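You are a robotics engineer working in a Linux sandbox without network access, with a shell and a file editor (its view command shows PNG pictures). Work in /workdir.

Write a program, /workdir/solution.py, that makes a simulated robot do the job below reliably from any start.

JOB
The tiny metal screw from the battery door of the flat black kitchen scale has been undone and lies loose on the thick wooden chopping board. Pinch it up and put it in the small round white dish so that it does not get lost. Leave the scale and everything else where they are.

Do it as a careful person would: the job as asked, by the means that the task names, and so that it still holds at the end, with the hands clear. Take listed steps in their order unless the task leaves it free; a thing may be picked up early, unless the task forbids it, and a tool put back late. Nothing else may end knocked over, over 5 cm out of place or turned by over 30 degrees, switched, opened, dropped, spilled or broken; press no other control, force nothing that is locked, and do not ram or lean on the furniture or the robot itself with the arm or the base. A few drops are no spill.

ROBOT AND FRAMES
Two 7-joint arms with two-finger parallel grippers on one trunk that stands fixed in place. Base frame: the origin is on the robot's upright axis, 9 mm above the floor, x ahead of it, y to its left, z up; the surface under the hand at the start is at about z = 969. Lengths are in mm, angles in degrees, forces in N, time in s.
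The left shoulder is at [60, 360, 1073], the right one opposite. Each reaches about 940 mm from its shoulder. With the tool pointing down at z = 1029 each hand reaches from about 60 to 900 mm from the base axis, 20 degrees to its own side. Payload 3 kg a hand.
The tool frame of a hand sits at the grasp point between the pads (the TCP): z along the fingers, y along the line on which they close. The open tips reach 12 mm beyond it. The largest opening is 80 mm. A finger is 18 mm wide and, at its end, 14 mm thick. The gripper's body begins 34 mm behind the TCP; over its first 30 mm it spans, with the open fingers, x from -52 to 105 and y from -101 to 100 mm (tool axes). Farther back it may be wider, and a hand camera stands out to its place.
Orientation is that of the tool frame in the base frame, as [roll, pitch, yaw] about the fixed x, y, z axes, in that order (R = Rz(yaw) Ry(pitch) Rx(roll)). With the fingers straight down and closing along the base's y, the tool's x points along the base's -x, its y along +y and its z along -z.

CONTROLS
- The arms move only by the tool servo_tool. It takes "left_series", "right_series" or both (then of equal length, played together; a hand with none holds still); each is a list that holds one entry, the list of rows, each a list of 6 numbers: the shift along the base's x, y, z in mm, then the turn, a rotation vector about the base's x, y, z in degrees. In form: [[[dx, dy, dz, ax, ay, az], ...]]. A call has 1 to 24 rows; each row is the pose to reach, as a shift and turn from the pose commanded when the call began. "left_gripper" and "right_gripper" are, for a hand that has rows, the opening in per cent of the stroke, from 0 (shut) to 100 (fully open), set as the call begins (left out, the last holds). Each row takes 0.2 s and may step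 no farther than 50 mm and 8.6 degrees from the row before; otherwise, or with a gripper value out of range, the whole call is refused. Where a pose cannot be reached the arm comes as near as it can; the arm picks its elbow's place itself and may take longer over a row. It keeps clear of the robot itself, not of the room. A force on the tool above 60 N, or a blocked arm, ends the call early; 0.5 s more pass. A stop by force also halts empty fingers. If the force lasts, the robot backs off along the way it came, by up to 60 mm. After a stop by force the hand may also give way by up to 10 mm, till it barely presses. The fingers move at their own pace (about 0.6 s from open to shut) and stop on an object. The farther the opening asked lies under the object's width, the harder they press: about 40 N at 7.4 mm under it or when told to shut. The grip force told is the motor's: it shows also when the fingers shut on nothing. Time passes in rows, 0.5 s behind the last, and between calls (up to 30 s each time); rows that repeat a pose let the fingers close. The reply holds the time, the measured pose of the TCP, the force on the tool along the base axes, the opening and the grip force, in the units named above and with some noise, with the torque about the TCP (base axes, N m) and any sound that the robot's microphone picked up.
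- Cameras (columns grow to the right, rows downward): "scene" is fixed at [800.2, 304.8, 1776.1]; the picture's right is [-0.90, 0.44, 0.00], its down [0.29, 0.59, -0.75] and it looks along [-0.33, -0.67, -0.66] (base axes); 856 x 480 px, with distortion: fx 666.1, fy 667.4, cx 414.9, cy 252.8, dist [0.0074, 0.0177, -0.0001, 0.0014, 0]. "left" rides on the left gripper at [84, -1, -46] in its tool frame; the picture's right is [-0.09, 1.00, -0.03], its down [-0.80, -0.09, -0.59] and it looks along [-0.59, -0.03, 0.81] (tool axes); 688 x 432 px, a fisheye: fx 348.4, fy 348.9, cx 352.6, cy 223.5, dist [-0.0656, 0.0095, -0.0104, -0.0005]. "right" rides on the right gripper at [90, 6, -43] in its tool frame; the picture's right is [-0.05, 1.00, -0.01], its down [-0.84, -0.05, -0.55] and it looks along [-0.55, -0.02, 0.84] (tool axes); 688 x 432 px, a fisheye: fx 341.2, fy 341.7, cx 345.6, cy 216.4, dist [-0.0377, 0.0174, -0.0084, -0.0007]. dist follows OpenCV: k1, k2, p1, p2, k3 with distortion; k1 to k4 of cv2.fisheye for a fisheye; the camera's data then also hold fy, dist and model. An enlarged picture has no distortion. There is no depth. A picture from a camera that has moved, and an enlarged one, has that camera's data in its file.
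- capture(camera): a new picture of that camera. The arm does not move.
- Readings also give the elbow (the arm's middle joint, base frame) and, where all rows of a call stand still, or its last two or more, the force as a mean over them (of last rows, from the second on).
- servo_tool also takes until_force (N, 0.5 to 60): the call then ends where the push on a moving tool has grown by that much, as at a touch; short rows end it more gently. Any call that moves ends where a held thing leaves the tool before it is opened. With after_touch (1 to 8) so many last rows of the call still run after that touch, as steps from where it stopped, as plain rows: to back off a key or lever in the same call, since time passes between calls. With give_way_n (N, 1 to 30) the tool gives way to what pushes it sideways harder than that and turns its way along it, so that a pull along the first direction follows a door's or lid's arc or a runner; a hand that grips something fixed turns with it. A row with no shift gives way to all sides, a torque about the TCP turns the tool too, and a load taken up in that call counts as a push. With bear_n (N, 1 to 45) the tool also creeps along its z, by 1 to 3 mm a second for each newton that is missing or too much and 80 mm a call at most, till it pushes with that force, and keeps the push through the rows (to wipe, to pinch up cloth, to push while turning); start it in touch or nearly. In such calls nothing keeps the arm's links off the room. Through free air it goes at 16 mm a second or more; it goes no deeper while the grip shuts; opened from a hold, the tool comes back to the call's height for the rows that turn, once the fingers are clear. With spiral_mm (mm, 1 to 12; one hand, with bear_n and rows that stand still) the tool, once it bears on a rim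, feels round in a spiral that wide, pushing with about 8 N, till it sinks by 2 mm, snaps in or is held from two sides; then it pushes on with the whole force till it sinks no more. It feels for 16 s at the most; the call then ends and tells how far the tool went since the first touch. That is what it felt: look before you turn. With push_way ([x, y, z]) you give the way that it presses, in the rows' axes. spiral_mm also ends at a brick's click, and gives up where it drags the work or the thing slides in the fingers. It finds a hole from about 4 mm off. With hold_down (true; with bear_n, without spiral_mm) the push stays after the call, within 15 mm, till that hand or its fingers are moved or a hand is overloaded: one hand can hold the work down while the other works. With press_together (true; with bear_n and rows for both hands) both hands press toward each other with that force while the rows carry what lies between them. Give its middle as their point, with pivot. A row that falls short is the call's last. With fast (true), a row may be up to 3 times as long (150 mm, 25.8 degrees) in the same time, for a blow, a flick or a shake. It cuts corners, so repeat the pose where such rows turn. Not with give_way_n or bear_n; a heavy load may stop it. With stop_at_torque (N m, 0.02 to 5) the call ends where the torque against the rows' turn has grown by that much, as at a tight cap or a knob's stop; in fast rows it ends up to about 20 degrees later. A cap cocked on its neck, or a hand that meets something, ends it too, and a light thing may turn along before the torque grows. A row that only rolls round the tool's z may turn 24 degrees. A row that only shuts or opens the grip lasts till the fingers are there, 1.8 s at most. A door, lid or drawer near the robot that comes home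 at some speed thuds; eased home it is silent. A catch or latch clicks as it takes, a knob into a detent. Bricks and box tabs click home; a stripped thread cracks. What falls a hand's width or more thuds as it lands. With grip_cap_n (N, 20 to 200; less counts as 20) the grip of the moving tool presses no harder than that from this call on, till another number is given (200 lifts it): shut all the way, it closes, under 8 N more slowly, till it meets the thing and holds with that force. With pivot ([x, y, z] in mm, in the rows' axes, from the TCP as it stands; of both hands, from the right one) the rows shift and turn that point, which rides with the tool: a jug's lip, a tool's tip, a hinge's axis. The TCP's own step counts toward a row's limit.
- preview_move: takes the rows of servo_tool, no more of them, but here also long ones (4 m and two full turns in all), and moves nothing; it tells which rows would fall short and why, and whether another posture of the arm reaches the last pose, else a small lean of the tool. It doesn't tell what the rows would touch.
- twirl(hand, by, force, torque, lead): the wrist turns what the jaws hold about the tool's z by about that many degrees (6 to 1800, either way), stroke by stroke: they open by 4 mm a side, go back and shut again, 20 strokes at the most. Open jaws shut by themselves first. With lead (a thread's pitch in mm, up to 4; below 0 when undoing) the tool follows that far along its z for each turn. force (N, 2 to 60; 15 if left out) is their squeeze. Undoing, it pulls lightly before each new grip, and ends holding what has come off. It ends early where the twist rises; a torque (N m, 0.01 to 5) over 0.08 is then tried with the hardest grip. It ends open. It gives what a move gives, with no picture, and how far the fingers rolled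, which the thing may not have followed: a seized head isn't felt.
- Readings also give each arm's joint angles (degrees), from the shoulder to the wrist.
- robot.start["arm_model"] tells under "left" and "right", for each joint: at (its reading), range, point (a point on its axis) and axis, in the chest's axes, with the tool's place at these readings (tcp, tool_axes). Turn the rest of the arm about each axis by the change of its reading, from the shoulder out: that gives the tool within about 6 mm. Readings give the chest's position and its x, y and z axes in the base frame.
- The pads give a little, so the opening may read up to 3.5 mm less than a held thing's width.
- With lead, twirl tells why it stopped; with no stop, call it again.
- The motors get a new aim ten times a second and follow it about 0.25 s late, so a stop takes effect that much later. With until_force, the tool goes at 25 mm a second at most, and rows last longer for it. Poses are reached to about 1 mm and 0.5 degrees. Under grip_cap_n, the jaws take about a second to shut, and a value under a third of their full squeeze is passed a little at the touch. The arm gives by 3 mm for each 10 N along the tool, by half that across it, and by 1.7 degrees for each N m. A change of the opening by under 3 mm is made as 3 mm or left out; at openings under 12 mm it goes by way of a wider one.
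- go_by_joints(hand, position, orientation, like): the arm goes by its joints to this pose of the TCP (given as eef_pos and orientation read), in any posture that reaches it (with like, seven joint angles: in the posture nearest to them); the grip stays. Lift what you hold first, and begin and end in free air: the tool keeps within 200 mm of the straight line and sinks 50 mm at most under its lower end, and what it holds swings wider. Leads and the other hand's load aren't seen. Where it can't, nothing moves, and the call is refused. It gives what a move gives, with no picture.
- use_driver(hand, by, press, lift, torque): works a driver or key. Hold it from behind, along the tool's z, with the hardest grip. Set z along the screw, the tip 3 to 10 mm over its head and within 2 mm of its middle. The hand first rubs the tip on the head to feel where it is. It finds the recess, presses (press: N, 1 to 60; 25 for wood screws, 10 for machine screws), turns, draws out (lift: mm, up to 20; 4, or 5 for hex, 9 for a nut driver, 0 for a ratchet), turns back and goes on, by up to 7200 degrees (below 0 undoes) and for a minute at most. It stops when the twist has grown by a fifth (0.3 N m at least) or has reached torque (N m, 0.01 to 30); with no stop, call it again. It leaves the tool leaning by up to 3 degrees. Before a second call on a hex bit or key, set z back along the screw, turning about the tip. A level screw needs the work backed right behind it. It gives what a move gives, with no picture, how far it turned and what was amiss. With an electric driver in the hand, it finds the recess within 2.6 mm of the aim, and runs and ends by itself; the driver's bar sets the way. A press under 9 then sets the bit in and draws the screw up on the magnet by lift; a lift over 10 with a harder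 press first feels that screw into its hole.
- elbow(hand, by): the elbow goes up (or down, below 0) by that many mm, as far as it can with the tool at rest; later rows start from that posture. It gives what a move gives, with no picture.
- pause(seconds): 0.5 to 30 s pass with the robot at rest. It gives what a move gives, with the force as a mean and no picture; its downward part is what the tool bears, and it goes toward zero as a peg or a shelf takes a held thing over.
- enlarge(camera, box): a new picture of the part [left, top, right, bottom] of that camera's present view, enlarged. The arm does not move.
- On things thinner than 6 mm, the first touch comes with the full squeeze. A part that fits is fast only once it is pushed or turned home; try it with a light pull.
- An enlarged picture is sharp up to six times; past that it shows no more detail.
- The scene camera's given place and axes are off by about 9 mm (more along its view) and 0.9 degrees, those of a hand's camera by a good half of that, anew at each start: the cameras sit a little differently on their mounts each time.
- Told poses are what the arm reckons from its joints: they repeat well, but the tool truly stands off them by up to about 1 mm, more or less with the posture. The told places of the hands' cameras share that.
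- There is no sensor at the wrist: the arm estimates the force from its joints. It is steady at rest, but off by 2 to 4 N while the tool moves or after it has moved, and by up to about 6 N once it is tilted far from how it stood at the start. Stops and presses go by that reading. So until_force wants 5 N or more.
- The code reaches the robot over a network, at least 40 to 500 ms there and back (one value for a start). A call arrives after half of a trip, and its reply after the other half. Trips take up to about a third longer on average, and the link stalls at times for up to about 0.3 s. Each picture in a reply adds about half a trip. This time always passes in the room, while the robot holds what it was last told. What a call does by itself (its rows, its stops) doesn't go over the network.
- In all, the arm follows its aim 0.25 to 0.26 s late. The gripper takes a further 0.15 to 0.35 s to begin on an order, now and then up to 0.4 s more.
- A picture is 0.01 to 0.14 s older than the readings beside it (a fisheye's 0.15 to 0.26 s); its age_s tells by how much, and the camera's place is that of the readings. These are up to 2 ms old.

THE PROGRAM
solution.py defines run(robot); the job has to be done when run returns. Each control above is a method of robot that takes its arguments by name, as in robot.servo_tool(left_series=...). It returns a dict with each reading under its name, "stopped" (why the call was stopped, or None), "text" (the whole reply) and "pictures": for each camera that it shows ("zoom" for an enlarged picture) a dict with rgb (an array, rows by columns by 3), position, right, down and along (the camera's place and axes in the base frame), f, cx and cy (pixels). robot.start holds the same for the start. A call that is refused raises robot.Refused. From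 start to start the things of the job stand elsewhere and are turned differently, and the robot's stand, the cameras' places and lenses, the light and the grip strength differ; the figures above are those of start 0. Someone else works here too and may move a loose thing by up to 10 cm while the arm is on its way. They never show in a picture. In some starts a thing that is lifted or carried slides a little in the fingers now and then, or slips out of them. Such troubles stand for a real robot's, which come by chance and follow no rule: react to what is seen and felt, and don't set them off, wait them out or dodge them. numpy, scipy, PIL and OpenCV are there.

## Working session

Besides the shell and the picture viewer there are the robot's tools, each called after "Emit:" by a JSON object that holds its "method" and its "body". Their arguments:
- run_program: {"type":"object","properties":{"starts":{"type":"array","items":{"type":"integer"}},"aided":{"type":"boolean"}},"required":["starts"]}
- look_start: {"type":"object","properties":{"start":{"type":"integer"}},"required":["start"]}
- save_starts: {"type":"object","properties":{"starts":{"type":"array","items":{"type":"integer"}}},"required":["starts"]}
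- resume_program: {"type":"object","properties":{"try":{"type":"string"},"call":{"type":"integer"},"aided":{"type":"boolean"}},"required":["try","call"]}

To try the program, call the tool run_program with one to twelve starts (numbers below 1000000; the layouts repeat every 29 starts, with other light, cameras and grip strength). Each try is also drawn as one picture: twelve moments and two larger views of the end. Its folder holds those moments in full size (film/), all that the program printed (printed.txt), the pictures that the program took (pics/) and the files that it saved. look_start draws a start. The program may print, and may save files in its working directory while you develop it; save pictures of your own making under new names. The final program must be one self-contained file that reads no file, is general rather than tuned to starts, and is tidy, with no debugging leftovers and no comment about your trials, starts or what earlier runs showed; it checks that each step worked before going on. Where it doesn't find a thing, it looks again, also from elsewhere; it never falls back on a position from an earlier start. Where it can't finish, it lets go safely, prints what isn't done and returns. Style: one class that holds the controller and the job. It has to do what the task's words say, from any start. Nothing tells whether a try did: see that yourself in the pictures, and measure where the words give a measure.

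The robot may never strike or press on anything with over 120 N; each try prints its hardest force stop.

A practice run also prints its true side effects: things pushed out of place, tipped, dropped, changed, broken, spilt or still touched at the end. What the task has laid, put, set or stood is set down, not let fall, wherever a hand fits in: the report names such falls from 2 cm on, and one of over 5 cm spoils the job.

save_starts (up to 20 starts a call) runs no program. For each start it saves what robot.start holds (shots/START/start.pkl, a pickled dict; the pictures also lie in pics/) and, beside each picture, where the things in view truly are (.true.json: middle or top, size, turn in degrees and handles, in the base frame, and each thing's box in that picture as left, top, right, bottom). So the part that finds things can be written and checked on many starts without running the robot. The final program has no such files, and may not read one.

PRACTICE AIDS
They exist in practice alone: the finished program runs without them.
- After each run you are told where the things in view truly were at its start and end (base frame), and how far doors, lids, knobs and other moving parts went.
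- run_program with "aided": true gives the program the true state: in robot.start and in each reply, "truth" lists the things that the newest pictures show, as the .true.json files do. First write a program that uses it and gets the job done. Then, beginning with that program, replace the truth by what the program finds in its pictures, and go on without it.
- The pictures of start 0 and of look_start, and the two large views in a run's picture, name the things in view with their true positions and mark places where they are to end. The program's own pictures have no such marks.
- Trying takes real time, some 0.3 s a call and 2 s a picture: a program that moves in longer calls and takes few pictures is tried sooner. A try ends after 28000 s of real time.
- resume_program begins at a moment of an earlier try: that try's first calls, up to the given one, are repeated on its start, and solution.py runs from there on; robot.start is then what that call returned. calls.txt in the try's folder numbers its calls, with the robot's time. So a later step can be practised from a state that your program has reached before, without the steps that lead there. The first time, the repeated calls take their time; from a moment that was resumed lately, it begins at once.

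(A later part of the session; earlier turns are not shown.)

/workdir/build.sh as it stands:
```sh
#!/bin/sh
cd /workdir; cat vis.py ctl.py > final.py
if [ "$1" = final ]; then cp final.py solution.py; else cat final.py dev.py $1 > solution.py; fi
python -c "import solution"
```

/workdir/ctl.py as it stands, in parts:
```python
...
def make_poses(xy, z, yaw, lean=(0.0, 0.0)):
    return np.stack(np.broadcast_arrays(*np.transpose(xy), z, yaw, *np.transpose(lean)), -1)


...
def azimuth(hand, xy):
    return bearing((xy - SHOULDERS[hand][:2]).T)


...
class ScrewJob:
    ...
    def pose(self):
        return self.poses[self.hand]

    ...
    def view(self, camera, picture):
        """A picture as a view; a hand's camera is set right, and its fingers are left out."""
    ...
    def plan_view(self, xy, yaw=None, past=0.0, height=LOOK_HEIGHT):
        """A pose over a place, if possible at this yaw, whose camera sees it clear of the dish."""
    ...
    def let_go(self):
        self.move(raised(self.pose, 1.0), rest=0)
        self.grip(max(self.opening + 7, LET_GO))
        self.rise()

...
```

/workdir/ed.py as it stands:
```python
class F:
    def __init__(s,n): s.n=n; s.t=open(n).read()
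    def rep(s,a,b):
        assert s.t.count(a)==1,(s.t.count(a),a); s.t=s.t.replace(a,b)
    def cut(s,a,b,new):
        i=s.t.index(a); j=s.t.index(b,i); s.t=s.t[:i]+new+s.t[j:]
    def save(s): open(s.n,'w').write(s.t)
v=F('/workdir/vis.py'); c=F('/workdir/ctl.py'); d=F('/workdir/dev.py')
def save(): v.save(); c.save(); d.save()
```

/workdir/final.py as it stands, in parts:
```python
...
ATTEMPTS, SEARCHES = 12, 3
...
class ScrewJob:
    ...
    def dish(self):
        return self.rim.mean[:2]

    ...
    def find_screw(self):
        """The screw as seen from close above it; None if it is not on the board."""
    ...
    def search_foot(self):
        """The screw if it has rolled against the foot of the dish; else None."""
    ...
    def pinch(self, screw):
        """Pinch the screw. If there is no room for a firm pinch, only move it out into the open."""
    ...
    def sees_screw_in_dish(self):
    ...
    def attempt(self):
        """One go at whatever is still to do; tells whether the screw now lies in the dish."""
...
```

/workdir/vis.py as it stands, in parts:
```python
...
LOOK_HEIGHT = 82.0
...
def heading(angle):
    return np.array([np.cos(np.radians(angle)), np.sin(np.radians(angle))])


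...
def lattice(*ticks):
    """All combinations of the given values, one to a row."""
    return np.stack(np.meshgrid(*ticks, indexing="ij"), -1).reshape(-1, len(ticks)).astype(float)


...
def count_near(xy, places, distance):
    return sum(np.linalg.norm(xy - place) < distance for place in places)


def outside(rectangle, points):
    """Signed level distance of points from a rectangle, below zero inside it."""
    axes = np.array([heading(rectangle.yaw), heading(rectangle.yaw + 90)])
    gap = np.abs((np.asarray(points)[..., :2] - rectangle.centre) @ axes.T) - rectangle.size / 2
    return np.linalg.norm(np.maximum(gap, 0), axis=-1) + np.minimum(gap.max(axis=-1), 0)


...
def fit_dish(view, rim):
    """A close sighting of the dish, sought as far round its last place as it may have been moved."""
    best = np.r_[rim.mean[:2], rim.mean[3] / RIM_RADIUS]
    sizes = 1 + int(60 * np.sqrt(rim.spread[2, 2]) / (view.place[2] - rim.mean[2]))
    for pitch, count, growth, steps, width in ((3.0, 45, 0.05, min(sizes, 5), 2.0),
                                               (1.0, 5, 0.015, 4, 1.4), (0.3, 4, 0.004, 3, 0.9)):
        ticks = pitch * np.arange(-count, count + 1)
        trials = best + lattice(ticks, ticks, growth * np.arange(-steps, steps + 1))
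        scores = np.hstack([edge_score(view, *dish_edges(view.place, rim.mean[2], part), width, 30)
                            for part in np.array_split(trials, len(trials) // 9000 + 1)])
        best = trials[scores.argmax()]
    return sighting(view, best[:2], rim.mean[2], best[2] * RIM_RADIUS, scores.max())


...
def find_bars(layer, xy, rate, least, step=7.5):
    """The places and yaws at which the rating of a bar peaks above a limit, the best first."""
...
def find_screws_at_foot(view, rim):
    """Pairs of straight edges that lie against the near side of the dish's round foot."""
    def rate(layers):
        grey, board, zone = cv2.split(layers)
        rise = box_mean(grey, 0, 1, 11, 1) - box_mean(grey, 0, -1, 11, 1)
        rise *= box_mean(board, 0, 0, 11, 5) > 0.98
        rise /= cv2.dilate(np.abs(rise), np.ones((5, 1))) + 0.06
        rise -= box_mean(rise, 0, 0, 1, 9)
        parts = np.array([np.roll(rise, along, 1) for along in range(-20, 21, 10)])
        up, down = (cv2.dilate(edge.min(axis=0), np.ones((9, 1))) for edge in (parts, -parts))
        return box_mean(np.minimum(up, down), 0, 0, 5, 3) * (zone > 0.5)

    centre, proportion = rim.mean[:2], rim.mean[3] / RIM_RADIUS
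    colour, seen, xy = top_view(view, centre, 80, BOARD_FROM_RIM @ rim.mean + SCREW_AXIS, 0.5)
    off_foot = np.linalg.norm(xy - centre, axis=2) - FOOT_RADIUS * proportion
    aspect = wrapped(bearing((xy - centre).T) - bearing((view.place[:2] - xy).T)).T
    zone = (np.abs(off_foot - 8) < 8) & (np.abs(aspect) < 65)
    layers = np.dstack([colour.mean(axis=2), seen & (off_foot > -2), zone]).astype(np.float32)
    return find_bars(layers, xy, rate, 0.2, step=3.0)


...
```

```bash
cd /workdir && cat ctl.py
```

```text
# ---------------------------------------------------------------------------------------------
# The hand
#
# A pose is the TCP's x, y and z, the yaw toward which the camera looks, and the lean: a level
# vector that tells which way and by how many degrees the fingers point off the vertical.
# ---------------------------------------------------------------------------------------------

def make_poses(xy, z, yaw, lean=(0.0, 0.0)):
    return np.stack(np.broadcast_arrays(*np.transpose(xy), z, yaw, *np.transpose(lean)), -1)


def raised(pose, by):
    return pose + make_poses((0.0, 0.0), by, 0.0)


def tool_axes(poses):
    lean = Rotation.from_rotvec(poses[..., 4:] @ [[0, -1, 0], [1, 0, 0]], degrees=True)
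    turn = Rotation.from_rotvec(poses[..., 3:4] * UP, degrees=True)
    return (lean * turn).as_matrix() * [-1, 1, -1]


def azimuth(hand, xy):
    return bearing((xy - SHOULDERS[hand][:2]).T)


def handy_yaw(hand, xy, yaw, period=360.0):
    """Of the yaws that differ by whole periods, the one that twists the wrist least."""
    return azimuth(hand, xy) + wrapped(yaw - azimuth(hand, xy), period)


def read_pose(readings, hand):
    position = np.array(readings[f"{hand}_eef_pos"], float)
    axes = Rotation.from_euler("xyz", readings[f"{hand}_orientation"], degrees=True).as_matrix()
    lean = heading(bearing(axes[:, 2])) * np.degrees(np.arccos(min(-axes[2, 2], 1.0)))
    turn = axes.T @ tool_axes(make_poses(position[:2], 0.0, 0.0, lean))
    yaw = handy_yaw(hand, position[:2], bearing(turn[:, 0]))
    return make_poses(position[:2], position[2], yaw, lean)


def overreach(hand, poses):
    """By how much the arm is too short for these poses."""
    along = tool_axes(poses)[..., 2]
    wrist = poses[..., :3] - WRIST_BACK * along - SHOULDERS[hand]
    aside = np.linalg.norm(np.cross(wrist, along), axis=-1)
    return np.maximum(np.hypot((wrist * along).sum(axis=-1), aside - WRIST_ASIDE) - WRIST_REACH, 0)


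def finger_points(heights, spare=0.0):
    """Tool-frame points on the shut fingers at these tool z, one set for each finger."""
    points = lattice((-1, 0, 1), (0, 0.5, 1), heights)
    points[:, 0] *= np.interp(points[:, 2], (-24, -6), (10.5, TIP_HALF_WIDTH)) + spare
    points[:, 1] *= np.interp(points[:, 2], (-24, -6), (26.4, 14.5)) + 2 * spare
    return np.array([(points - [0, spare, 0]) * [1, side, 1] for side in (-1, 1)])


def opened(fingers, openings):
    return fingers + np.multiply.outer(openings, [[[0, -0.5, 0]], [[0, 0.5, 0]]])


def hand_points(poses, openings):
    """Points on the fingers, and on the housing, camera and wrist, for each pose."""
    fingers = opened(finger_points(np.linspace(-34, TIP, 9)), openings * np.ones(len(poses)))
    span = np.linspace(-101, 101, 21)
    body = np.vstack([lattice(np.linspace(-19, 19, 5), span, [-34]),
                      lattice((-25, 25), span, [-60]),
                      lattice((-52, -40, -28), (-17, 0, 17), [-38]),
                      lattice((68, 84, 100), (-22, 0, 22), [-33]),
                      lattice([112], (-22, 0, 22), [-45]),
                      circle(0, 55, -150), circle(0, 55, -290)])
    turned = tool_axes(poses).transpose(0, 2, 1)
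    return (poses[:, None, :3] + local @ turned
            for local in (fingers.reshape(len(poses), -1, 3), body))


def standing(xy, level, yaw, lean, pad_x=0.0):
    """Poses whose fingertips stand on this level, with the pads' point at pad_x over xy."""
    poses = make_poses(xy, level, yaw, lean)
    x, y, z = np.moveaxis(tool_axes(poses), -1, 0)
    poses[:, :2] -= (TIP * z + np.reshape(pad_x, (-1, 1)) * x)[:, :2]
    poses[:, 2] += TIP_HALF_WIDTH * np.abs(x[:, 2]) + FINGER_END * np.abs(y[:, 2]) - TIP * z[:, 2]
    return poses


# ---------------------------------------------------------------------------------------------
# The controller and the job
# ---------------------------------------------------------------------------------------------

class ScrewJob:
    """Finds the things, pinches the screw up, sets it down in the dish and checks each step."""

    def __init__(self, robot):
        self.robot = robot
        self.readings = robot.start
        self.poses = {hand: read_pose(robot.start, hand) for hand in SHOULDERS}
        self.shots = {hand: [] for hand in SHOULDERS}
        self.mounts = {hand: np.zeros(6) for hand in SHOULDERS}
        self.hand = self.gate = self.rim = self.scale = self.board = self.picked_at = None
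        self.shut = self.shifted = self.released = False
        self.leads, self.tried, self.blocked_yaws, self.deep_spots = [], [], [], []
        self.vain_searches = 0
        self.doubt = 14.0  # how far the board's height may be off

    @property
    def pose(self):
        return self.poses[self.hand]

    @property
    def opening(self):
        return self.readings[f"{self.hand}_opening"]

    @property
    def holding(self):
        return self.shut and self.opening > 0.7

    @property
    def overhang(self):
        """How far a screw that was pinched with a lean may stick out past the fingertips."""
        return 0.5 * np.linalg.norm(self.picked_at[4:]) if self.holding else 0.0

    @property
    def dish(self):
        return self.rim.mean[:2]

    @property
    def proportion(self):
        return self.rim.mean[3] / RIM_RADIUS

    @property
    def level(self):
        """The height of the board's top."""
        return BOARD_FROM_RIM @ self.rim.mean

    def off_dish(self, points):
        return np.linalg.norm(points[..., :2] - self.dish, axis=-1) - DISH_RADIUS * self.proportion

    # Moving

    def move(self, goal, hand=None, step=30.0, rest=1, opening=None, touch=None):
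        """Go straight to a pose. Tells whether a touch ended the move; any other stop raises."""
        hand = hand or self.hand
        start = self.poses[hand]
        way = goal - start
        count = int(np.ceil(max(np.linalg.norm(way[:3]) / step, np.linalg.norm(way[3:]) / 8, 1)))
        path = start + np.outer(np.minimum(np.arange(1, count + rest + 1) / count, 1), way)
        options = {} if touch is None else {"until_force": touch}
        if opening is not None:
            options[f"{hand}_gripper"] = float(100 * opening / WIDE_OPEN)
            self.shut = opening == 0
        for part in np.array_split(path, (len(path) + 19) // 20):
            turns = Rotation.from_matrix(tool_axes(part) @ tool_axes(self.poses[hand]).T)
            rows = np.c_[part[:, :3] - self.poses[hand][:3], turns.as_rotvec(degrees=True)]
            self.readings = self.robot.servo_tool(**{f"{hand}_series": [rows.tolist()]}, **options)
            reached, stopped = read_pose(self.readings, hand), self.readings["stopped"]
            strayed = stopped or np.abs(reached - part[-1]).max() > 1.5
            self.poses[hand] = reached if strayed else part[-1]
            if stopped and touch is None:
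                raise RuntimeError(stopped)
            if stopped:
                return True
        return False

    def grip(self, opening):
        self.move(self.pose, rest=3, opening=opening)

    def above(self, poses):
        """Poses at the height where the whole hand just clears the dish's rim."""
        lowest = np.hstack([*hand_points(np.atleast_2d(poses), LET_GO)])[..., 2].min(axis=1)
        clear = self.rim.mean[2] + RIM_CLEARANCE + self.doubt + self.overhang
        return raised(poses, clear - lowest.squeeze())

    def rise(self):
        clear = self.above(self.pose)
        if clear[2] > self.pose[2] + 1:
            self.move(clear, step=15)

    def lower(self, pose):
        """Feel down to a pose; gives how far above it the tool touched, or None with no touch."""
        margin = 5 + 1.5 * self.doubt
        touched = (self.pose[2] > pose[2] + margin
                   and self.move(raised(pose, margin), step=5, touch=TOUCH_FORCE + 1))
        if touched or self.move(raised(pose, -margin), step=1, rest=0, touch=TOUCH_FORCE):
            return self.pose[2] - pose[2]
        return None

    # Looking

    def view(self, camera, picture):
        """A picture as a view; a hand's camera is set right, and its fingers are left out."""
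        if camera == "scene":
            return as_view(picture, 7.0, 0.9)
        pose, opening = read_pose(self.readings, camera), self.readings[f"{camera}_opening"]
        view, axes, shots = as_view(picture, 1.0, 0.5), tool_axes(pose), self.shots[camera]
        if view.model == "fisheye" and opening > 0.9 * WIDE_OPEN and len(shots) < 4:
            shots.append((view, pose[:3], axes, opening))
            self.mounts[camera] = fit_mount(shots)
        solids = [pose[:3] + solid @ axes.T for heights in ((TIP, -6, -24), (-24, -44))
                  for solid in opened(finger_points(heights, spare=2.0), opening)]
        return without(remounted(view, axes, self.mounts[camera]), solids)

    def capture(self, camera):
        return self.view(camera, self.robot.capture(camera=camera)["pictures"][camera])

    def enlarge(self, view, points):
        """An enlarged picture of the part of the hand's present view that holds these points."""
        pixels = project(view, points)
        pixels = np.clip(pixels[pixels[:, 0] > -1e4], 0, np.array(view.clear.shape[::-1]) - 1)
        box = np.r_[pixels.min(axis=0), pixels.max(axis=0)].astype(int).tolist()
        reply = self.robot.enlarge(camera=self.hand, box=box)
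        return self.view(self.hand, reply["pictures"]["zoom"])

    def track_dish(self, view):
        """Take the dish's place anew from this view, if it shows the dish."""
        seen = fit_dish(view, self.rim)
        for drift, least in ((1.5, 0.42), (100.0, 0.52)):
            rim = update_rim(self.rim, seen, drift)
            if seen.score > least and rim.misfit < 10:
                self.rim = rim
                return True
        return False

    def look_from(self, pose):
        """The view from a pose, and whether it shows the dish, standing still."""
        self.rise()
        self.move(pose, step=20 if self.holding else 30, rest=3,
                  opening=None if self.holding else WIDE_OPEN)
        for _ in range(4):
            before, view = self.dish, self.capture(self.hand)
            if not self.track_dish(view):
                break
            if np.linalg.norm(self.dish - before) < 10:
                return view, True
        return view, False

    def look_at_dish(self):
        """Find the dish from close above where it last stood, from other sides if need be."""
        yaw, height = azimuth(self.hand, self.dish), 0.0 if self.holding else LOOK_HEIGHT
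        for turn, past in ((0, 0), (60, 0), (-60, 0), (0, -110), (120, 0), (-120, 0), (0, 70)):
            if self.look_from(self.plan_view(self.dish, yaw + turn, past, height))[1]:
                return True
            height = LOOK_HEIGHT
        return False

    def screws_in(self, view):
        """What may be the screw on the board in this view, the likeliest first."""
        level, length = self.level + SCREW_AXIS, SCREW_LENGTH * self.proportion
        dish = [circle(self.dish, DISH_RADIUS * self.proportion + 1.5, z)
                for z in (level, self.rim.mean[2])]
        view = without(view, [np.vstack(dish)])
        screws = find_screws(view, self.board.centre, self.board.size[0] * 0.6, level, length)
        for screw in screws:
            screw.score -= (np.interp(outside(self.board, screw.xy), (-30, -10, 10), (0, 0.25, 1))
                            + np.interp(outside(self.scale, screw.xy), (-5, 0, 25), (1, 0.15, 0))
                            + np.interp(self.off_dish(screw.xy), (0, 3, 8), (1, 0.1, 0))
                            + 0.05 * count_near(screw.xy, self.tried, 10) + 0.15 * self.released)
        screws = [straightened(view, screw, level, length)
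                  for screw in screws if screw.score > 0.38]
        return sorted(screws, key=lambda screw: -screw.score)

    # Choosing poses

    def clearance(self, fingers, body, inside=False):
        """The hand's least gap to dish and scale, with the fingers inside or outside the dish."""
        gaps = [body[..., 2] - self.level]
        for points, hollow in ((fingers, MOUTH_RADIUS if inside else -np.inf), (body, -np.inf)):
            radius, z = np.linalg.norm(points[..., :2] - self.dish, axis=-1), points[..., 2]
            gaps.append(np.max([radius - DISH_RADIUS * self.proportion,
                                hollow * self.proportion - radius,
                                2 * (z - self.rim.mean[2])], axis=0))
            gaps.append(np.maximum(outside(self.scale, points) - 3,
                                   z - self.level - SCALE_HEIGHT * self.proportion - 3))
        return np.hstack(gaps).min(axis=1)

    def strain(self, poses, openings, room=5.0, inside=False):
        """The cost of poses: for lack of room, for reach and twist, and for leaving the board.

        Tall things stand round the board, so only its side toward the robot counts as free.
        """
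        fingers, body = hand_points(poses, openings)
        front = heading(self.board.yaw + 90)
        front *= np.sign(front @ (self.gate[:2] - self.board.centre))
        free = Record(centre=self.board.centre + 150 * front, yaw=self.board.yaw,
                      size=self.board.size + [0, 300])
        twist = np.abs(poses[:, 3] - azimuth(self.hand, poses[:, :2]))
        gap = self.clearance(fingers, body, inside)
        return (0.4 * np.maximum(room - gap, 0) ** 2 + 8 * np.maximum(1.5 - gap, 0)
                + 0.3 * np.maximum(outside(free, body).max(axis=1) - 20, 0)
                + 5.0 * overreach(self.hand, poses) + 0.02 * twist + 1000 * (twist > TWIST_LIMIT)
                + 8.0 * sum(np.abs(poses[:, 3] - yaw) < 15 for yaw in self.blocked_yaws))

    def cheapest(self, poses, openings, costs, inside=False):
        """Which pose has the least sum of cost and strain; raises where none will do."""
        least, sums = costs + 5.0 * overreach(self.hand, poses), np.full(len(poses), WORST_COST)
        for part in np.array_split(np.argsort(least), len(poses) // 1500 + 1):
            if least[part[0]] < sums.min():
                sums[part] = costs[part] + self.strain(poses[part], openings[part], inside=inside)
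        if sums.min() >= WORST_COST:
            raise RuntimeError("the hand lacks the room or the reach")
        return sums.argmin()

    def plan_view(self, xy, yaw=None, past=0.0, height=LOOK_HEIGHT):
        """A pose over a place, if possible at this yaw, whose camera sees it clear of the dish."""
        ahead = azimuth(self.hand, xy)
        yaw = ahead if yaw is None else yaw
        turn, short, lean = lattice(np.arange(-180, 181, 15), np.arange(0, 160, 10),
                                    np.arange(0, 31, 6)).T
        tool = xy + past * heading(yaw + turn).T - np.outer(short, heading(ahead))
        poses = make_poses(tool, self.level + height, yaw + turn, np.outer(lean, heading(ahead)))
        poses = np.maximum(poses, self.above(poses))
        sight = poses[:, :3] + tool_axes(poses) @ CAMERA - [*xy, self.level]
        slant = np.linalg.norm(sight[:, :2], axis=1) / np.maximum(sight[:, 2] - DISH_HEIGHT, 1)
        cost = (self.strain(poses, WIDE_OPEN) + 0.15 * np.abs(turn) + 0.3 * (short + lean)
                + 20 * np.maximum(slant - slant[0] - 0.1, 0))
        if np.linalg.norm(xy - self.dish) > FLOOR_RADIUS:
            at_rim = xy + sight[:, :2] * DISH_HEIGHT / sight[:, 2:]
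            gap = np.linalg.norm(at_rim - self.dish, axis=1) - DISH_RADIUS * self.proportion
            cost += 2.0 * np.maximum(20 - gap, 0)
        return poses[cost.argmin()]

    def plan_pinch(self, screw):
        """The best pinch: across the shank where there is room, else askew, leant or end to end.

        Shutting fingers line the screw up midway between them, which must not jam it on the dish.
        """
        def gap_to_dish(middle, yaw):
            points = middle + np.multiply.outer(np.linspace(-0.5, 0.5, 7) * length, heading(yaw).T)
            return self.off_dish(points).min(axis=0)

        length, pitches = SCREW_LENGTH * self.proportion, np.arange(-20, 21, 5)
        turn, skew, pitch, shift, aside, play = np.vstack([
            lattice((0, 180), np.arange(-30, 31, 10), pitches, np.arange(-9, 10, 3),
                    np.arange(-18, 19, 6), (4, 7)),
            lattice((90, 270), (-8, 0, 8), pitches, (-3, 0, 3), [0], (5, 8))]).T
        endwise = turn % 180 > 0
        yaw = handy_yaw(self.hand, screw.xy, screw.yaw + turn + skew)
        low_corner = np.clip(pitch / 10, -1, 1)
        pad_x = np.where(endwise, np.clip(4 * low_corner + shift, -5, 5), 6 * low_corner)
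        along = shift * ~endwise
        xy = screw.xy + (along * heading(screw.yaw)[:, None] + aside * heading(yaw + 90)).T
        poses = standing(xy, self.level, yaw, (pitch * heading(yaw)).T, pad_x)
        width = np.where(endwise, length, 8 + 2 * TIP_HALF_WIDTH * np.tan(np.radians(np.abs(skew))))
        openings = width + 2 * (play + np.abs(aside))
        jam = (min(gap_to_dish(screw.xy, screw.yaw), 9)
               - gap_to_dish(xy - (along * heading(screw.yaw + skew)).T, screw.yaw + skew))
        firm = ~endwise & (np.abs(pitch) <= 5) & (np.abs(shift) <= 6)
        costs = (10 * np.maximum(jam, 0) + 6 * ~firm + np.where(endwise, 0.4, 0.12) * np.abs(skew)
                 + 0.25 * np.abs(pitch) + 0.3 * np.abs(shift) + 0.35 * np.abs(aside) - 0.7 * play)
        best = self.cheapest(poses, openings, costs)
        return Record(pose=poses[best], opening=openings[best], firm=firm[best])

    def plan_shift(self, screw):
        """The pose in which to lay the screw down again so that a plain pinch has room."""
        start = self.pose
        distance, angle, turn = lattice(np.arange(0, 121, 12), np.arange(0, 360, 20),
                                        np.arange(-60, 61, 20)).T
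        xy = start[:2] + (distance * heading(angle)).T
        lean = np.linalg.norm(start[4:]) * heading(bearing(start[4:]) + turn).T
        poses = make_poses(xy, start[2], start[3] + turn, lean)
        yaw = handy_yaw(self.hand, xy, screw.yaw + turn, 180)
        plain = [self.strain(make_poses(xy, self.level + TIP, yaw + skew), 30.0, room=12.0)
                 + 0.15 * abs(skew) for skew in (-20, 0, 20)]
        on_the_way = [self.strain(start + share * (poses - start), self.opening + 8)
                      for share in np.linspace(0.1, 1, 7)]
        cost = (np.minimum(np.min(plain, axis=0), 40) + 3 * np.max(on_the_way, axis=0)
                + 3 * on_the_way[-1] + 4 * np.maximum(outside(self.board, xy) + 50, 0)
                + 0.05 * distance + 0.03 * np.abs(turn))
        return poses[cost.argmin()]

    def plan_release(self):
        """The pose in the dish at which to let go, and how far its tips stay above the floor."""
        ahead = azimuth(self.hand, self.dish)
        turn, lean, offset, gap = lattice(np.arange(-135, 136, 15), np.arange(0, 55, 3),
                                          np.arange(-15, 10, 3), np.arange(0, 34, 3)).T
        floor = self.level + FLOOR_HEIGHT * self.proportion
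        poses = standing(self.dish + np.outer(offset, heading(ahead)), floor + gap, ahead + turn,
                         np.outer(lean, heading(ahead)))
        costs = 0.3 * lean + 0.4 * np.abs(offset) + gap + 0.02 * np.abs(poses[:, 3] - self.pose[3])
        best = self.cheapest(poses, np.full(len(poses), LET_GO), costs, inside=True)
        return poses[best], gap[best]

    # The job

    def find_workplace(self):
        """Find the dish with the scale beside it, turning the hands to look again if need be."""
        top = min(pose[2] for pose in self.poses.values())
        views = [self.view(camera, picture) for camera, picture in self.readings["pictures"].items()]
        rims, scales = [], []
        for turn in (0, 35, -70):
            if turn:
                for hand, pose in list(self.poses.items()):
                    self.move(pose + make_poses((-30.0, 0.0), 0.0, turn), hand, rest=2)
                views = [self.capture(camera) for camera in ("scene", *SHOULDERS)]
            for view in views:
                drops = (view.place[2] - top + np.array([380, 120])) * [1.12, 0.89]
                rims += find_rims(view, (560, 0), 620, *(view.place[2] - drops))
                scales += find_scales(view, (560, 0), 800, top - 270)
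            self.rim, sightings = match_rims(rims, scales)
            if self.rim:
                self.scale = scale_beside(self.rim, scales)
                return sightings
        raise RuntimeError("the dish and the scale were not found")

    def survey(self, sightings):
        """Look over the board from in front of the cupboards, and come down there."""
        self.hand, idle = sorted(SHOULDERS, key=lambda hand: np.linalg.norm(
            self.dish - SHOULDERS[hand][:2]))
        stretch = self.poses[idle][:2] - SHOULDERS[idle][:2]
        if np.linalg.norm(stretch) > 430:
            self.move(self.poses[idle] + make_poses(400 * unit(stretch) - stretch, 0.0, 0.0), idle)
        shoulder, ahead = SHOULDERS[self.hand][:2], azimuth(self.hand, self.dish)
        gate = shoulder + heading(ahead) * max(310, np.linalg.norm(self.dish - shoulder) - 380)
        self.move(make_poses(gate, self.pose[2], ahead), rest=2, opening=WIDE_OPEN)

        for seen in sightings:
            seen.view.place[:2] += self.dish - at_level(seen, self.rim.mean[2])[0]
        views = [seen.view for seen in sightings] + [self.capture(self.hand)]
        close = self.enlarge(views[-1], circle(self.dish, 200, self.level))
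        self.track_dish(close)
        self.scale = fit_scale(views, self.scale, self.level + SCALE_HEIGHT / 2)
        self.board = find_board(views, self.level, self.dish, self.scale, self.proportion)
        if self.board is None:
            raise RuntimeError("the chopping board was not found")
        self.leads = self.screws_in(close)[:2]
        self.gate = make_poses(gate, self.level + LOOK_HEIGHT, ahead)
        self.move(self.gate)
        self.look_at_dish()

    def search_spots(self):
        """Places to look at, round the dish and over the board, the nearest first."""
        axes = np.array([heading(self.board.yaw), heading(self.board.yaw + 90)])
        spots = [*(self.dish + 75 * heading(self.board.yaw + np.arange(0, 360, 60)).T),
                 *(self.board.centre + lattice((-0.3, 0, 0.3), (-0.25, 0.25)) * self.board.size @ axes)]
        spots = [xy for xy in spots if outside(self.board, xy) < -10 < outside(self.scale, xy)]
        return sorted(spots, key=lambda xy: np.linalg.norm(xy - self.pose[:2]))

    def find_screw(self):
        """The screw as seen from close above it; None if it is not on the board."""
        spots, looked_at = self.search_spots(), []
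        while self.leads or spots:
            if self.leads:
                lead = self.leads.pop(0)
                xy, yaw = lead.xy, handy_yaw(self.hand, lead.xy, lead.yaw, 180)
                looked_at.append(xy)
            else:
                xy, yaw = spots.pop(0), None
            screws = self.screws_in(self.look_from(self.plan_view(xy, yaw))[0])
            for screw in screws:
                if yaw is not None and np.linalg.norm(screw.xy - xy) < 25:
                    return screw
                if not count_near(screw.xy, looked_at, 25):
                    self.leads.insert(0, screw)
                    break
        return None

    def search_foot(self):
        """The screw if it has rolled against the foot of the dish; else None."""
        screws = []
        for yaw in azimuth(self.hand, self.dish) + np.linspace(-160, 160, 8):
            spot = self.dish - 50 * heading(yaw)
            view = self.look_from(self.plan_view(spot, yaw))[0]
            view = self.enlarge(view, circle(spot, 48, self.level))
            screws += [screw for screw in find_screws_at_foot(view, self.rim)
                       if outside(self.board, screw.xy) < -15 and outside(self.scale, screw.xy) > 12]
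        return max(screws, key=lambda screw: screw.score, default=None)

    def pinch(self, screw):
        """Pinch the screw. If there is no room for a firm pinch, only move it out into the open."""
        self.tried.append(screw.xy)
        plan = self.plan_pinch(screw)
        self.leads = [screw]
        self.move(self.above(plan.pose), rest=3, opening=plan.opening)
        early = self.lower(plan.pose)
        if early is None or early > 2 + 1.5 * self.doubt:
            self.blocked_yaws.append(plan.pose[3])
            raise RuntimeError("the fingertips did not come down on the board")
        self.rim.spread[2, 2] += early ** 2
        self.rim = corrected(self.rim, BOARD_FROM_RIM[None], self.level + early, [0.3])
        if abs(early) > 4:
            raise RuntimeError("the board is not at the height for which the screw was sighted")
        self.move(raised(self.pose, -0.5), rest=4, opening=0)
        if not self.holding:
            raise RuntimeError("the fingers shut on nothing")
        self.picked_at, self.doubt, self.released = self.pose, 0.5, False
        self.tried, self.blocked_yaws, self.vain_searches = [], [], 0
        if self.opening > 9 or not (plan.firm or self.shifted):
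            self.lay_in_the_open(screw)

    def lay_in_the_open(self, screw):
        """Move the held screw just over the board to a place with room, and let go there."""
        pose, self.shifted = self.plan_shift(screw), True
        self.move(raised(self.pose, 5), step=2)
        self.move(raised(pose, 5), step=8)
        self.leads = [Record(xy=pose[:2], yaw=screw.yaw + pose[3] - self.picked_at[3])]
        self.lower(pose)
        self.let_go()

    def let_go(self):
        self.move(raised(self.pose, 1.0), rest=0)
        self.grip(max(self.opening + 7, LET_GO))
        self.rise()

    def set_down(self):
        """Carry the screw low over to the dish, lower it to the floor and let go."""
        if not self.look_at_dish():
            raise RuntimeError("the dish is not in sight")
        pose, gap = self.plan_release()
        self.move(self.above(pose), step=15)
        if gap:
            self.move(pose, step=3, touch=TOUCH_FORCE + 1)
        else:
            self.lower(pose)
        if not self.holding:
            raise RuntimeError("the screw slipped out of the fingers")
        if self.pose[2] - pose[2] > 6 + self.overhang:
            self.blocked_yaws.append(pose[3])
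            raise RuntimeError("the fingers did not get down into the dish")
        if pose[2] - self.pose[2] > 2.5 and not count_near(self.dish, self.deep_spots, 5):
            self.deep_spots.append(self.dish)
            raise RuntimeError("the floor of the dish was not where it had been seen")
        self.let_go()
        self.leads, self.released = [], True

    def sees_screw_in_dish(self):
        for turn in (0, 70):
            view, found = self.look_from(self.plan_view(self.dish, self.pose[3] + turn, past=30))
            if found and shows_screw_inside(view, self.rim):
                return True
            self.leads = self.screws_in(view)[:1] or self.leads
            if found and not self.released:
                break
        return False

    def attempt(self):
        """One go at whatever is still to do; tells whether the screw now lies in the dish."""
        if not self.holding:
            screw = self.find_screw()
            if screw is None and (self.sees_screw_in_dish() or self.released):
                return True
            screw = screw or self.search_foot()
            if screw is None:
                self.vain_searches += 1
                raise RuntimeError("the screw was not found")
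            self.pinch(screw)
        if not self.holding:
            return False
        self.set_down()
        return self.sees_screw_in_dish()

    def withdraw(self):
        """Put back what is still held, and take the hand away from the things."""
        self.rise()
        if self.holding:
            self.move(self.above(self.picked_at), step=20)
            self.lower(self.picked_at)
            self.let_go()
        self.move(self.gate, opening=WIDE_OPEN)

    def run(self):
        done = False
        try:
            self.survey(self.find_workplace())
            for _ in range(ATTEMPTS):
                try:
                    done = self.attempt()
                except RuntimeError as trouble:
                    print(f"Trying again: {trouble}")
                if done or self.vain_searches == SEARCHES:
                    break
            self.withdraw()
        except (RuntimeError, self.robot.Refused) as trouble:
            print(f"Stopped: {trouble}")
        print("The screw lies in the dish." if done else "Not done: the screw is not in the dish.")


def run(robot):
    ScrewJob(robot).run()
```

```bash
cd /workdir && export OMP_NUM_THREADS=1 OPENBLAS_NUM_THREADS=1 && cp vis.py vis_bak2.py && cp ctl.py ctl_bak2.py && cat > e1.py <<'EOF'
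from ed import *
v.rep("return find_bars(layers, xy, rate, 0.2, step=3.0)","return find_bars(layers, xy, rate, 0.3, step=3.0)")
v.rep('''"""A close sighting of the dish, sought as far round its last place as it may have been moved."""''','''"""A close sighting of the dish, sought as far round its last place as it may have moved."""''')
c.rep('''            screws += [screw for screw in find_screws_at_foot(view, self.rim)
                       if outside(self.board, screw.xy) < -15 and outside(self.scale, screw.xy) > 12]
        return max(screws, key=lambda screw: screw.score, default=None)
''','''            screws += [bar for bar in find_screws_at_foot(view, self.rim)
                       if outside(self.board, bar.xy) < -22 and outside(self.scale, bar.xy) > 12]
        return max(screws, default=None,
                   key=lambda screw: screw.score - 0.1 * count_near(screw.xy, self.tried, 10))
''')
c.rep('''            if found and not self.released:
                break
        return False
''','''        return False
''')
c.rep('''    def off_dish(self, points):''','''    @property
    def look_level(self):
        return self.level + LOOK_HEIGHT * self.proportion

    def off_dish(self, points):''')
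c.rep('''        yaw, height = azimuth(self.hand, self.dish), 0.0 if self.holding else LOOK_HEIGHT
''','''        yaw, low = azimuth(self.hand, self.dish), self.holding
''')
c.rep('''self.plan_view(self.dish, yaw + turn, past, height))[1]:
                return True
            height = LOOK_HEIGHT
''','''self.plan_view(self.dish, yaw + turn, past, low))[1]:
                return True
            low = False
''')
c.rep("def plan_view(self, xy, yaw=None, past=0.0, height=LOOK_HEIGHT):","def plan_view(self, xy, yaw=None, past=0.0, low=False):")
c.rep('''        poses = make_poses(tool, self.level + height, yaw + turn, np.outer(lean, heading(ahead)))
''','''        poses = make_poses(tool, self.level if low else self.look_level, yaw + turn,
                           np.outer(lean, heading(ahead)))
''')
c.rep("make_poses(gate, self.level + LOOK_HEIGHT, ahead)","make_poses(gate, self.look_level, ahead)")
c.cut('''        if self.pose[2] - pose[2] > 6 + self.overhang:''','''        self.let_go()
        self.leads, self.released = [], True''','''        early = self.pose[2] - pose[2]
        felt_twice = early < 25 and count_near(self.dish, self.odd_floors, 5)
        if not (-2.5 < early < 6 or felt_twice):
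            self.odd_floors.append(self.dish)
            self.blocked_yaws.append(pose[3])
            raise RuntimeError("the floor of the dish was not felt where it had been seen")
''')
c.rep("self.deep_spots = [], [], [], []","self.odd_floors = [], [], [], []")
c.rep('''        views = [self.view(camera, picture) for camera, picture in self.readings["pictures"].items()]
''','''        views = [self.view(*shown) for shown in self.readings["pictures"].items()]
''')
c.rep('''        axes = np.array([heading(self.board.yaw), heading(self.board.yaw + 90)])
        spots = [*(self.dish + 75 * heading(self.board.yaw + np.arange(0, 360, 60)).T),
                 *(self.board.centre + lattice((-0.3, 0, 0.3), (-0.25, 0.25)) * self.board.size @ axes)]
''','''        axes = np.array([heading(self.board.yaw), heading(self.board.yaw + 90)])
        offsets = lattice((-0.3, 0, 0.3), (-0.25, 0.25)) * self.board.size
        spots = [*(self.dish + 75 * heading(self.board.yaw + np.arange(0, 360, 60)).T),
                 *(self.board.centre + offsets @ axes)]
''')
c.rep('''                except RuntimeError as trouble:
''','''                except (RuntimeError, self.robot.Refused) as trouble:
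''')
save()
EOF
python e1.py && grep -n "overhang" ctl.py && cat dev.py && sed -n '/def attempt/,$p' ctl.py
```

```text
118:    def overhang(self):
174:        clear = self.rim.mean[2] + RIM_CLEARANCE + self.doubt + self.overhang


# ---- practice instrumentation ----
import pickle as _pk, time as _tm, traceback as _tb
_T=[]; _L=[]; _TH={}
def _r(a): return np.round(np.asarray(a,float),1).tolist()
class _Spy:
    def __init__(s,r): s.r=r; s.start=r.start; s.Refused=r.Refused; _L.append(('start',{},r.start)); s.th(r.start)
    def th(s,L):
        for t in L.get('truth',[]): _TH[t['name']]=t
    def __getattr__(s,n):
        def f(**k):
            L=getattr(s.r,n)(**k); _L.append((n,k,L)); s.th(L); return L
        return f
def _wrap(name,fmt):
    g=getattr(ScrewJob,name)
    def f(self,*a,**k):
        try: o=g(self,*a,**k)
        except RuntimeError as e: _T.append(f'!! {name}: {str(e)[:70]} at {_r(self.pose) if self.hand else ""}'); raise
        try: _T.append(fmt(self,o,*a,**k))
        except Exception as e: _T.append(f'fmt {name} {e!r}')
        return o
    setattr(ScrewJob,name,f)
def _tr(n): return f" TRUE {_TH[n]['centre']} {_TH[n]['yaw']}" if n in _TH else ''
def _mv(s,o,goal,hand=None,**k):
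    h=hand or s.hand; L=s.readings
    return f"  t{L['clock']} move {_r(goal)} err {_r(read_pose(L,h)-goal)} F{L[h+'_wrist_force']} o{L[h+'_opening']} {'TOUCH' if o else ''} {[(q,L[q]) for q in L if 'leant' in q or 'sound' in q] or ''}"
_wrap('move',_mv)
_fd=fit_dish
def fit_dish(*a):
    o=_fd(*a); _TH['_s']=o.score; return o
_wrap('track_dish',lambda s,o,v:f"dish {o} {_TH['_s']:.2f} {_r(s.rim.mean)} level {s.level:.1f} doubt {s.doubt:.1f} p {s.proportion:.3f}"+_tr('ramekin'))
_wrap('screws_in',lambda s,o,v:f"screws {[(_r(c.xy),round(c.yaw),round(float(c.score),2)) for c in o]}"+_tr('screw'))
_wrap('plan_pinch',lambda s,o,c:f"plan_pinch {_r(o.pose)} open {o.opening:.0f} firm {o.firm} cost {s.strain(o.pose[None],o.opening)[0]:.0f} rel {wrapped(o.pose[3]-c.yaw,180):.0f} clear {s.clearance(*hand_points(o.pose[None],o.opening))[0]:.1f}")
_wrap('plan_release',lambda s,o:f"plan_release {_r(o[0])} gap {o[1]} clear {s.clearance(*hand_points(o[0][None],LET_GO),True)[0]:.1f}")
_wrap('plan_shift',lambda s,o,c:f"plan_shift {_r((o-s.pose)[[0,1,3]])} edge {outside(s.board,o):.0f}")
_wrap('find_workplace',lambda s,o:f"workplace {_r(s.rim.mean)} level {s.level:.1f} n {len(o)}")
_wrap('survey',lambda s,o,g:f"survey {s.hand} board {_r(s.board.centre)} {s.board.yaw} scale {_r(s.scale.centre)} mount {_r(s.mounts[s.hand])}")
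_wrap('sees_screw_in_dish',lambda s,o:f"in dish {o}")
_wrap('search_foot',lambda s,o:f"!! FOOT {o and (_r(o.xy-_TH['screw']['centre'][:2]),round(wrapped(o.yaw-_TH['screw']['yaw'],90)),round(float(o.score),2))}")
_wrap('lower',lambda s,o,p:f"lower {o}")
_run=run
def run(robot):
    try: _run(_Spy(robot))
    except Exception: _T.append(_tb.format_exc()); raise
    finally:
        _pk.dump(_L,open('log.pkl','wb')); open('txt.txt','w').write('\n'.join(_T)+'\n')
    def attempt(self):
        """One go at whatever is still to do; tells whether the screw now lies in the dish."""
        if not self.holding:
            screw = self.find_screw()
            if screw is None and (self.sees_screw_in_dish() or self.released):
                return True
            screw = screw or self.search_foot()
            if screw is None:
                self.vain_searches += 1
                raise RuntimeError("the screw was not found")
            self.pinch(screw)
        if not self.holding:
            return False
        self.set_down()
        return self.sees_screw_in_dish()

    def withdraw(self):
        """Put back what is still held, and take the hand away from the things."""
        self.rise()
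        if self.holding:
            self.move(self.above(self.picked_at), step=20)
            self.lower(self.picked_at)
            self.let_go()
        self.move(self.gate, opening=WIDE_OPEN)

    def run(self):
        done = False
        try:
            self.survey(self.find_workplace())
            for _ in range(ATTEMPTS):
                try:
                    done = self.attempt()
                except (RuntimeError, self.robot.Refused) as trouble:
                    print(f"Trying again: {trouble}")
                if done or self.vain_searches == SEARCHES:
                    break
            self.withdraw()
        except (RuntimeError, self.robot.Refused) as trouble:
            print(f"Stopped: {trouble}")
        print("The screw lies in the dish." if done else "Not done: the screw is not in the dish.")


def run(robot):
    ScrewJob(robot).run()
```

```bash
cd /workdir && export OMP_NUM_THREADS=1 OPENBLAS_NUM_THREADS=1 && cat > e2.py <<'EOF'
from ed import *
c.cut('''    def attempt(self):''','''            self.pinch(screw)
        if not self.holding:''','''    def attempt(self):
        """One go at whatever is still to do; tells whether the screw is now seen in the dish."""
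        if not self.holding:
            screw = self.find_screw()
            if screw is None and self.sees_screw_in_dish():
                return True
            if screw is None and not self.released:
                screw = self.search_foot()
            if screw is None:
                self.searches_left = 0 if self.released else self.searches_left - 1
                raise RuntimeError("the screw was not found")
''')
c.rep("self.vain_searches = 0\n","self.searches_left = SEARCHES\n")
c.rep("self.tried, self.blocked_yaws, self.vain_searches = [], [], 0","self.tried, self.blocked_yaws, self.searches_left = [], [], SEARCHES")
c.rep("if done or self.vain_searches == SEARCHES:","if done or not self.searches_left:")
c.rep('''print(f"Trying again: {trouble}")''','''print(f"Setback: {trouble}")''')
c.rep('''        print("The screw lies in the dish." if done else "Not done: the screw is not in the dish.")
''','''        if done:
            print("The screw lies in the dish.")
        elif self.released:
            print("Not confirmed: the screw was let go in the dish, but was not seen there.")
        else:
            print("Not done: the screw is not in the dish.")
''')
save()
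EOF
python e2.py && ./build.sh && awk 'length>100{print FILENAME": "FNR}' final.py; python -m pyflakes final.py 2>&1 | head; grep -n "Trying" sm.py; cat sm.py
```

```text
python3.13: No module named pyflakes
"""sm.py runs/X...: one-line summary per aided run."""
import sys,re,ast,numpy as np
for r in sys.argv[1:]:
    T=open(r+'/txt.txt').read().split('\n'); o=[]; last=None
    lv=[float(x) for l in T for x in re.findall(r'level ([\d.]+)',l)]
    for i,l in enumerate(T):
        if l.startswith('dish'):
            m=re.match(r'dish (\w+) (\S+) (\[.*?\]).*?(?:TRUE (\[.*?\]).*)?$',l); e=np.array(eval(m[3])[:2])-eval(m[4] or m[3])[:2]
            o.append(f"d{'' if m[1]=='True' else 'X'}{m[2][1:]}/{np.hypot(*e):.0f}")
        elif l.startswith('screws'):
            m=re.match(r'screws (\[.*?\])(?: TRUE (\[.*?\]).*)?$',l); c=eval(m[1])
            o.append('s'+','.join(f"{str(k[2])[1:]}/{np.hypot(*(np.array(k[0])-(eval(m[2])[:2] if m[2] else k[0]))):.0f}" for k in c[:2]))
        elif l.startswith('plan_pinch'):
            p=eval(re.search(r'\[.*?\]',l)[0]); last=f"P(y{p[3]:.0f} ln{np.hypot(*p[4:]):.0f} "+re.sub(r'(\w) (-?\d)',r'\1\2',l[l.index('open'):]).replace('firm True ','').replace('firm False','WEAK')+')'
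        elif l.startswith('plan_release'):
            p=eval(re.search(r'\[.*?\]',l)[0]); last=f"R(y{p[3]:.0f} ln{np.hypot(*p[4:]):.0f} "+re.sub(r'(\w) (-?\d)',r'\1\2',l[l.index('gap'):])+')'
            if 'gap0.0' not in last: o.append(last)
        elif l.startswith('plan_shift'): last='SHIFT'+l[11:]
        elif l.startswith('lower'): o.append(f"{last}>{l[6:10]} "+(re.search(r'o[\d.]+',T[i+1]) or [''])[0])
        elif l.startswith('in dish') or l.startswith('!!') or 'Error' in l or 'leant' in l or 'sound' in l: o.append('<'+(l if not l.startswith('  t') else l[l.index('[(') :])[:60]+'>')
    print(r[5:],f"dz {lv[0]-lv[-1]:.0f},{lv[1]-lv[-1]:.0f}",' '.join(o))
```

Emit:
{"method": "run_program", "body": {"starts": [8,42,43,44], "aided": true}}

```text
start 8: the program ran to its end; ended at 110 s after 51 calls; force stops 0; side effects: none; picture: runs/017_start8/film.png
truly, at the start (base frame, mm): screw middle [750.0, -99.0, 1008.0], turned -139.0 degrees; ramekin middle [839.0, -68.0, 1028.0], turned 120.0 degrees; kitchen scale middle [716.0, -269.0, 1014.0], turned 50.0 degrees; kitchen scale tare button middle [812.0, -283.0, 1025.0], slid to -0.0 (shut 0.0, open 2.0); chopping board middle [778.0, -188.0, 976.0], turned -130.0 degrees
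truly, at the end (base frame, mm): screw middle [835.0, -10.0, 1012.0], turned -156.0 degrees; ramekin middle [829.0, -15.0, 1028.0], turned 120.0 degrees; kitchen scale middle [716.0, -269.0, 1014.0], turned 50.0 degrees; chopping board middle [778.0, -188.0, 976.0], turned -130.0 degrees; kitchen scale tare button middle [812.0, -283.0, 1025.0], slid to -0.0 (shut 0.0, open 2.0); oven mode dial middle [324.0, -448.0, 838.0], turned to 0.0 degrees (shut 0.0, open 270.0)
truly, parts that move: kitchen scale tare button slides from 0 (shut) to 2 (open) mm: -0 at the start, -0 to -0 on the way, -0 at the end; oven mode dial turns from 0 (shut) to 270 (open) degrees: 0 at the start, 0 to 0 on the way, 0 at the end; microwave start button slides from 0 (shut) to 2 (open) mm: -0 at the start, -0 to -0 on the way, -0 at the end; microwave time dial turns from 0 (shut) to 240 (open) degrees: 0 at the start, 0 to 0 on the way, 0 at the end; microwave stop button slides from 0 (shut) to 2 (open) mm: -0 at the start, -0 to -0 on the way, -0 at the end; toaster lever slides from 0 (shut) to 79 (open) mm: -0 at the start, -0 to -0 on the way, -0 at the end; toaster cancel button slides from 0 (shut) to 2 (open) mm: -0 at the start, -0 to -0 on the way, -0 at the end; microwave door turns from 0 (shut) to 100 (open) degrees: 0 at the start, 0 to 0 on the way, 0 at the end
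Setback: stopped in row 5 (right hand): the held thing left the tool; the commanded pose is now the measured one
The screw lies in the dish.

start 42: the program ran to its end; ended at 66 s after 26 calls; force stops 0; side effects: none; picture: runs/017_start42/film.png
truly, at the start (base frame, mm): screw middle [561.0, 331.0, 1016.0], turned 164.0 degrees; ramekin middle [714.0, 341.0, 1036.0], turned -64.0 degrees; kitchen scale middle [650.0, 167.0, 1022.0], turned 91.0 degrees; kitchen scale tare button middle [731.0, 219.0, 1032.0], slid to -0.0 (shut 0.0, open 2.0); chopping board middle [643.0, 268.0, 984.0], turned -89.0 degrees
truly, at the end (base frame, mm): screw middle [713.0, 343.0, 1019.0], turned 177.0 degrees; ramekin middle [714.0, 341.0, 1036.0], turned -64.0 degrees; chopping board middle [643.0, 268.0, 984.0], turned -89.0 degrees; kitchen scale middle [650.0, 167.0, 1022.0], turned 91.0 degrees; kitchen scale tare button middle [731.0, 219.0, 1032.0], slid to -0.0 (shut 0.0, open 2.0)
truly, parts that move: kitchen scale tare button slides from 0 (shut) to 2 (open) mm: -0 at the start, -0 to -0 on the way, -0 at the end; toaster cancel button slides from 0 (shut) to 2 (open) mm: -0 at the start, -0 to -0 on the way, -0 at the end; microwave start button slides from 0 (shut) to 2 (open) mm: -0 at the start, -0 to -0 on the way, -0 at the end; microwave time dial turns from 0 (shut) to 240 (open) degrees: 0 at the start, 0 to 0 on the way, 0 at the end; toaster lever slides from 0 (shut) to 79 (open) mm: -0 at the start, -0 to -0 on the way, -0 at the end; microwave stop button slides from 0 (shut) to 2 (open) mm: -0 at the start, -0 to -0 on the way, -0 at the end; toaster browning dial turns from 0 (shut) to 250 (open) degrees: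 100 at the start, 100 to 100 on the way, 100 at the end; salt mill button slides from 0 (shut) to 2 (open) mm: -0 at the start, -0 to -0 on the way, -0 at the end
The screw lies in the dish.

start 43: the program ran to its end; ended at 60 s after 26 calls; force stops 0; side effects: none; picture: runs/017_start43/film.png
truly, at the start (base frame, mm): screw middle [628.0, 243.0, 1000.0], turned 99.0 degrees; ramekin middle [679.0, 347.0, 1019.0], turned -76.0 degrees; kitchen scale middle [699.0, 88.0, 1005.0], turned 84.0 degrees; microwave door middle [654.0, 762.0, 1080.0], turned to 0.0 degrees (shut 0.0, open 100.0); kitchen scale tare button middle [786.0, 130.0, 1016.0], slid to -0.0 (shut 0.0, open 2.0); chopping board middle [704.0, 189.0, 967.0], turned -96.0 degrees; microwave stop button middle [796.0, 599.0, 1090.0], slid to -0.0 (shut 0.0, open 2.0)
truly, at the end (base frame, mm): screw middle [679.0, 348.0, 1003.0], turned 133.0 degrees; ramekin middle [679.0, 347.0, 1019.0], turned -76.0 degrees; chopping board middle [704.0, 189.0, 967.0], turned -96.0 degrees; kitchen scale middle [699.0, 88.0, 1005.0], turned 84.0 degrees
truly, parts that move: microwave door turns from 0 (shut) to 100 (open) degrees: 0 at the start, 0 to 0 on the way, 0 at the end; kitchen scale tare button slides from 0 (shut) to 2 (open) mm: -0 at the start, -0 to -0 on the way, -0 at the end; microwave stop button slides from 0 (shut) to 2 (open) mm: -0 at the start, -0 to -0 on the way, -0 at the end; microwave start button slides from 0 (shut) to 2 (open) mm: -0 at the start, -0 to -0 on the way, -0 at the end; microwave time dial turns from 0 (shut) to 240 (open) degrees: 0 at the start, 0 to 0 on the way, 0 at the end; toaster cancel button slides from 0 (shut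) to 2 (open) mm: -0 at the start, -0 to -0 on the way, -0 at the end; toaster lever slides from 0 (shut) to 79 (open) mm: -0 at the start, -0 to -0 on the way, -0 at the end; toaster browning dial turns from 0 (shut) to 250 (open) degrees: 100 at the start, 100 to 100 on the way, 100 at the end
The screw lies in the dish.

start 44: the program ran to its end; ended at 85 s after 35 calls; force stops 0; side effects: none; picture: runs/017_start44/film.png
truly, at the start (base frame, mm): screw middle [601.0, -379.0, 1043.0], turned 23.0 degrees; ramekin middle [712.0, -327.0, 1063.0], turned 56.0 degrees; kitchen scale middle [520.0, -502.0, 1048.0], turned 39.0 degrees; kitchen scale tare button middle [614.0, -535.0, 1059.0], slid to -0.0 (shut 0.0, open 2.0); chopping board middle [597.0, -432.0, 1009.0], turned -141.0 degrees
truly, at the end (base frame, mm): screw middle [679.0, -285.0, 1045.0], turned -87.0 degrees; ramekin middle [679.0, -288.0, 1063.0], turned 57.0 degrees; kitchen scale middle [520.0, -502.0, 1048.0], turned 39.0 degrees; chopping board middle [597.0, -432.0, 1009.0], turned -141.0 degrees; kitchen scale tare button middle [614.0, -535.0, 1059.0], slid to -0.0 (shut 0.0, open 2.0); oven mode dial middle [181.0, -536.0, 868.0], turned to 0.0 degrees (shut 0.0, open 270.0)
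truly, parts that move: kitchen scale tare button slides from 0 (shut) to 2 (open) mm: -0 at the start, -0 to -0 on the way, -0 at the end; oven mode dial turns from 0 (shut) to 270 (open) degrees: 0 at the start, 0 to 0 on the way, 0 at the end; microwave start button slides from 0 (shut) to 2 (open) mm: -0 at the start, -0 to -0 on the way, -0 at the end; microwave time dial turns from 0 (shut) to 240 (open) degrees: 0 at the start, 0 to 0 on the way, 0 at the end; microwave stop button slides from 0 (shut) to 2 (open) mm: -0 at the start, -0 to -0 on the way, -0 at the end; toaster cancel button slides from 0 (shut) to 2 (open) mm: -0 at the start, -0 to -0 on the way, -0 at the end; toaster lever slides from 0 (shut) to 82 (open) mm: -0 at the start, -0 to -0 on the way, -0 at the end; toaster browning dial turns from 0 (shut) to 250 (open) degrees: 100 at the start, 100 to 100 on the way, 100 at the end
Setback: stopped in row 6 (right hand): the held thing left the tool; the commanded pose is now the measured one
The screw lies in the dish.
```

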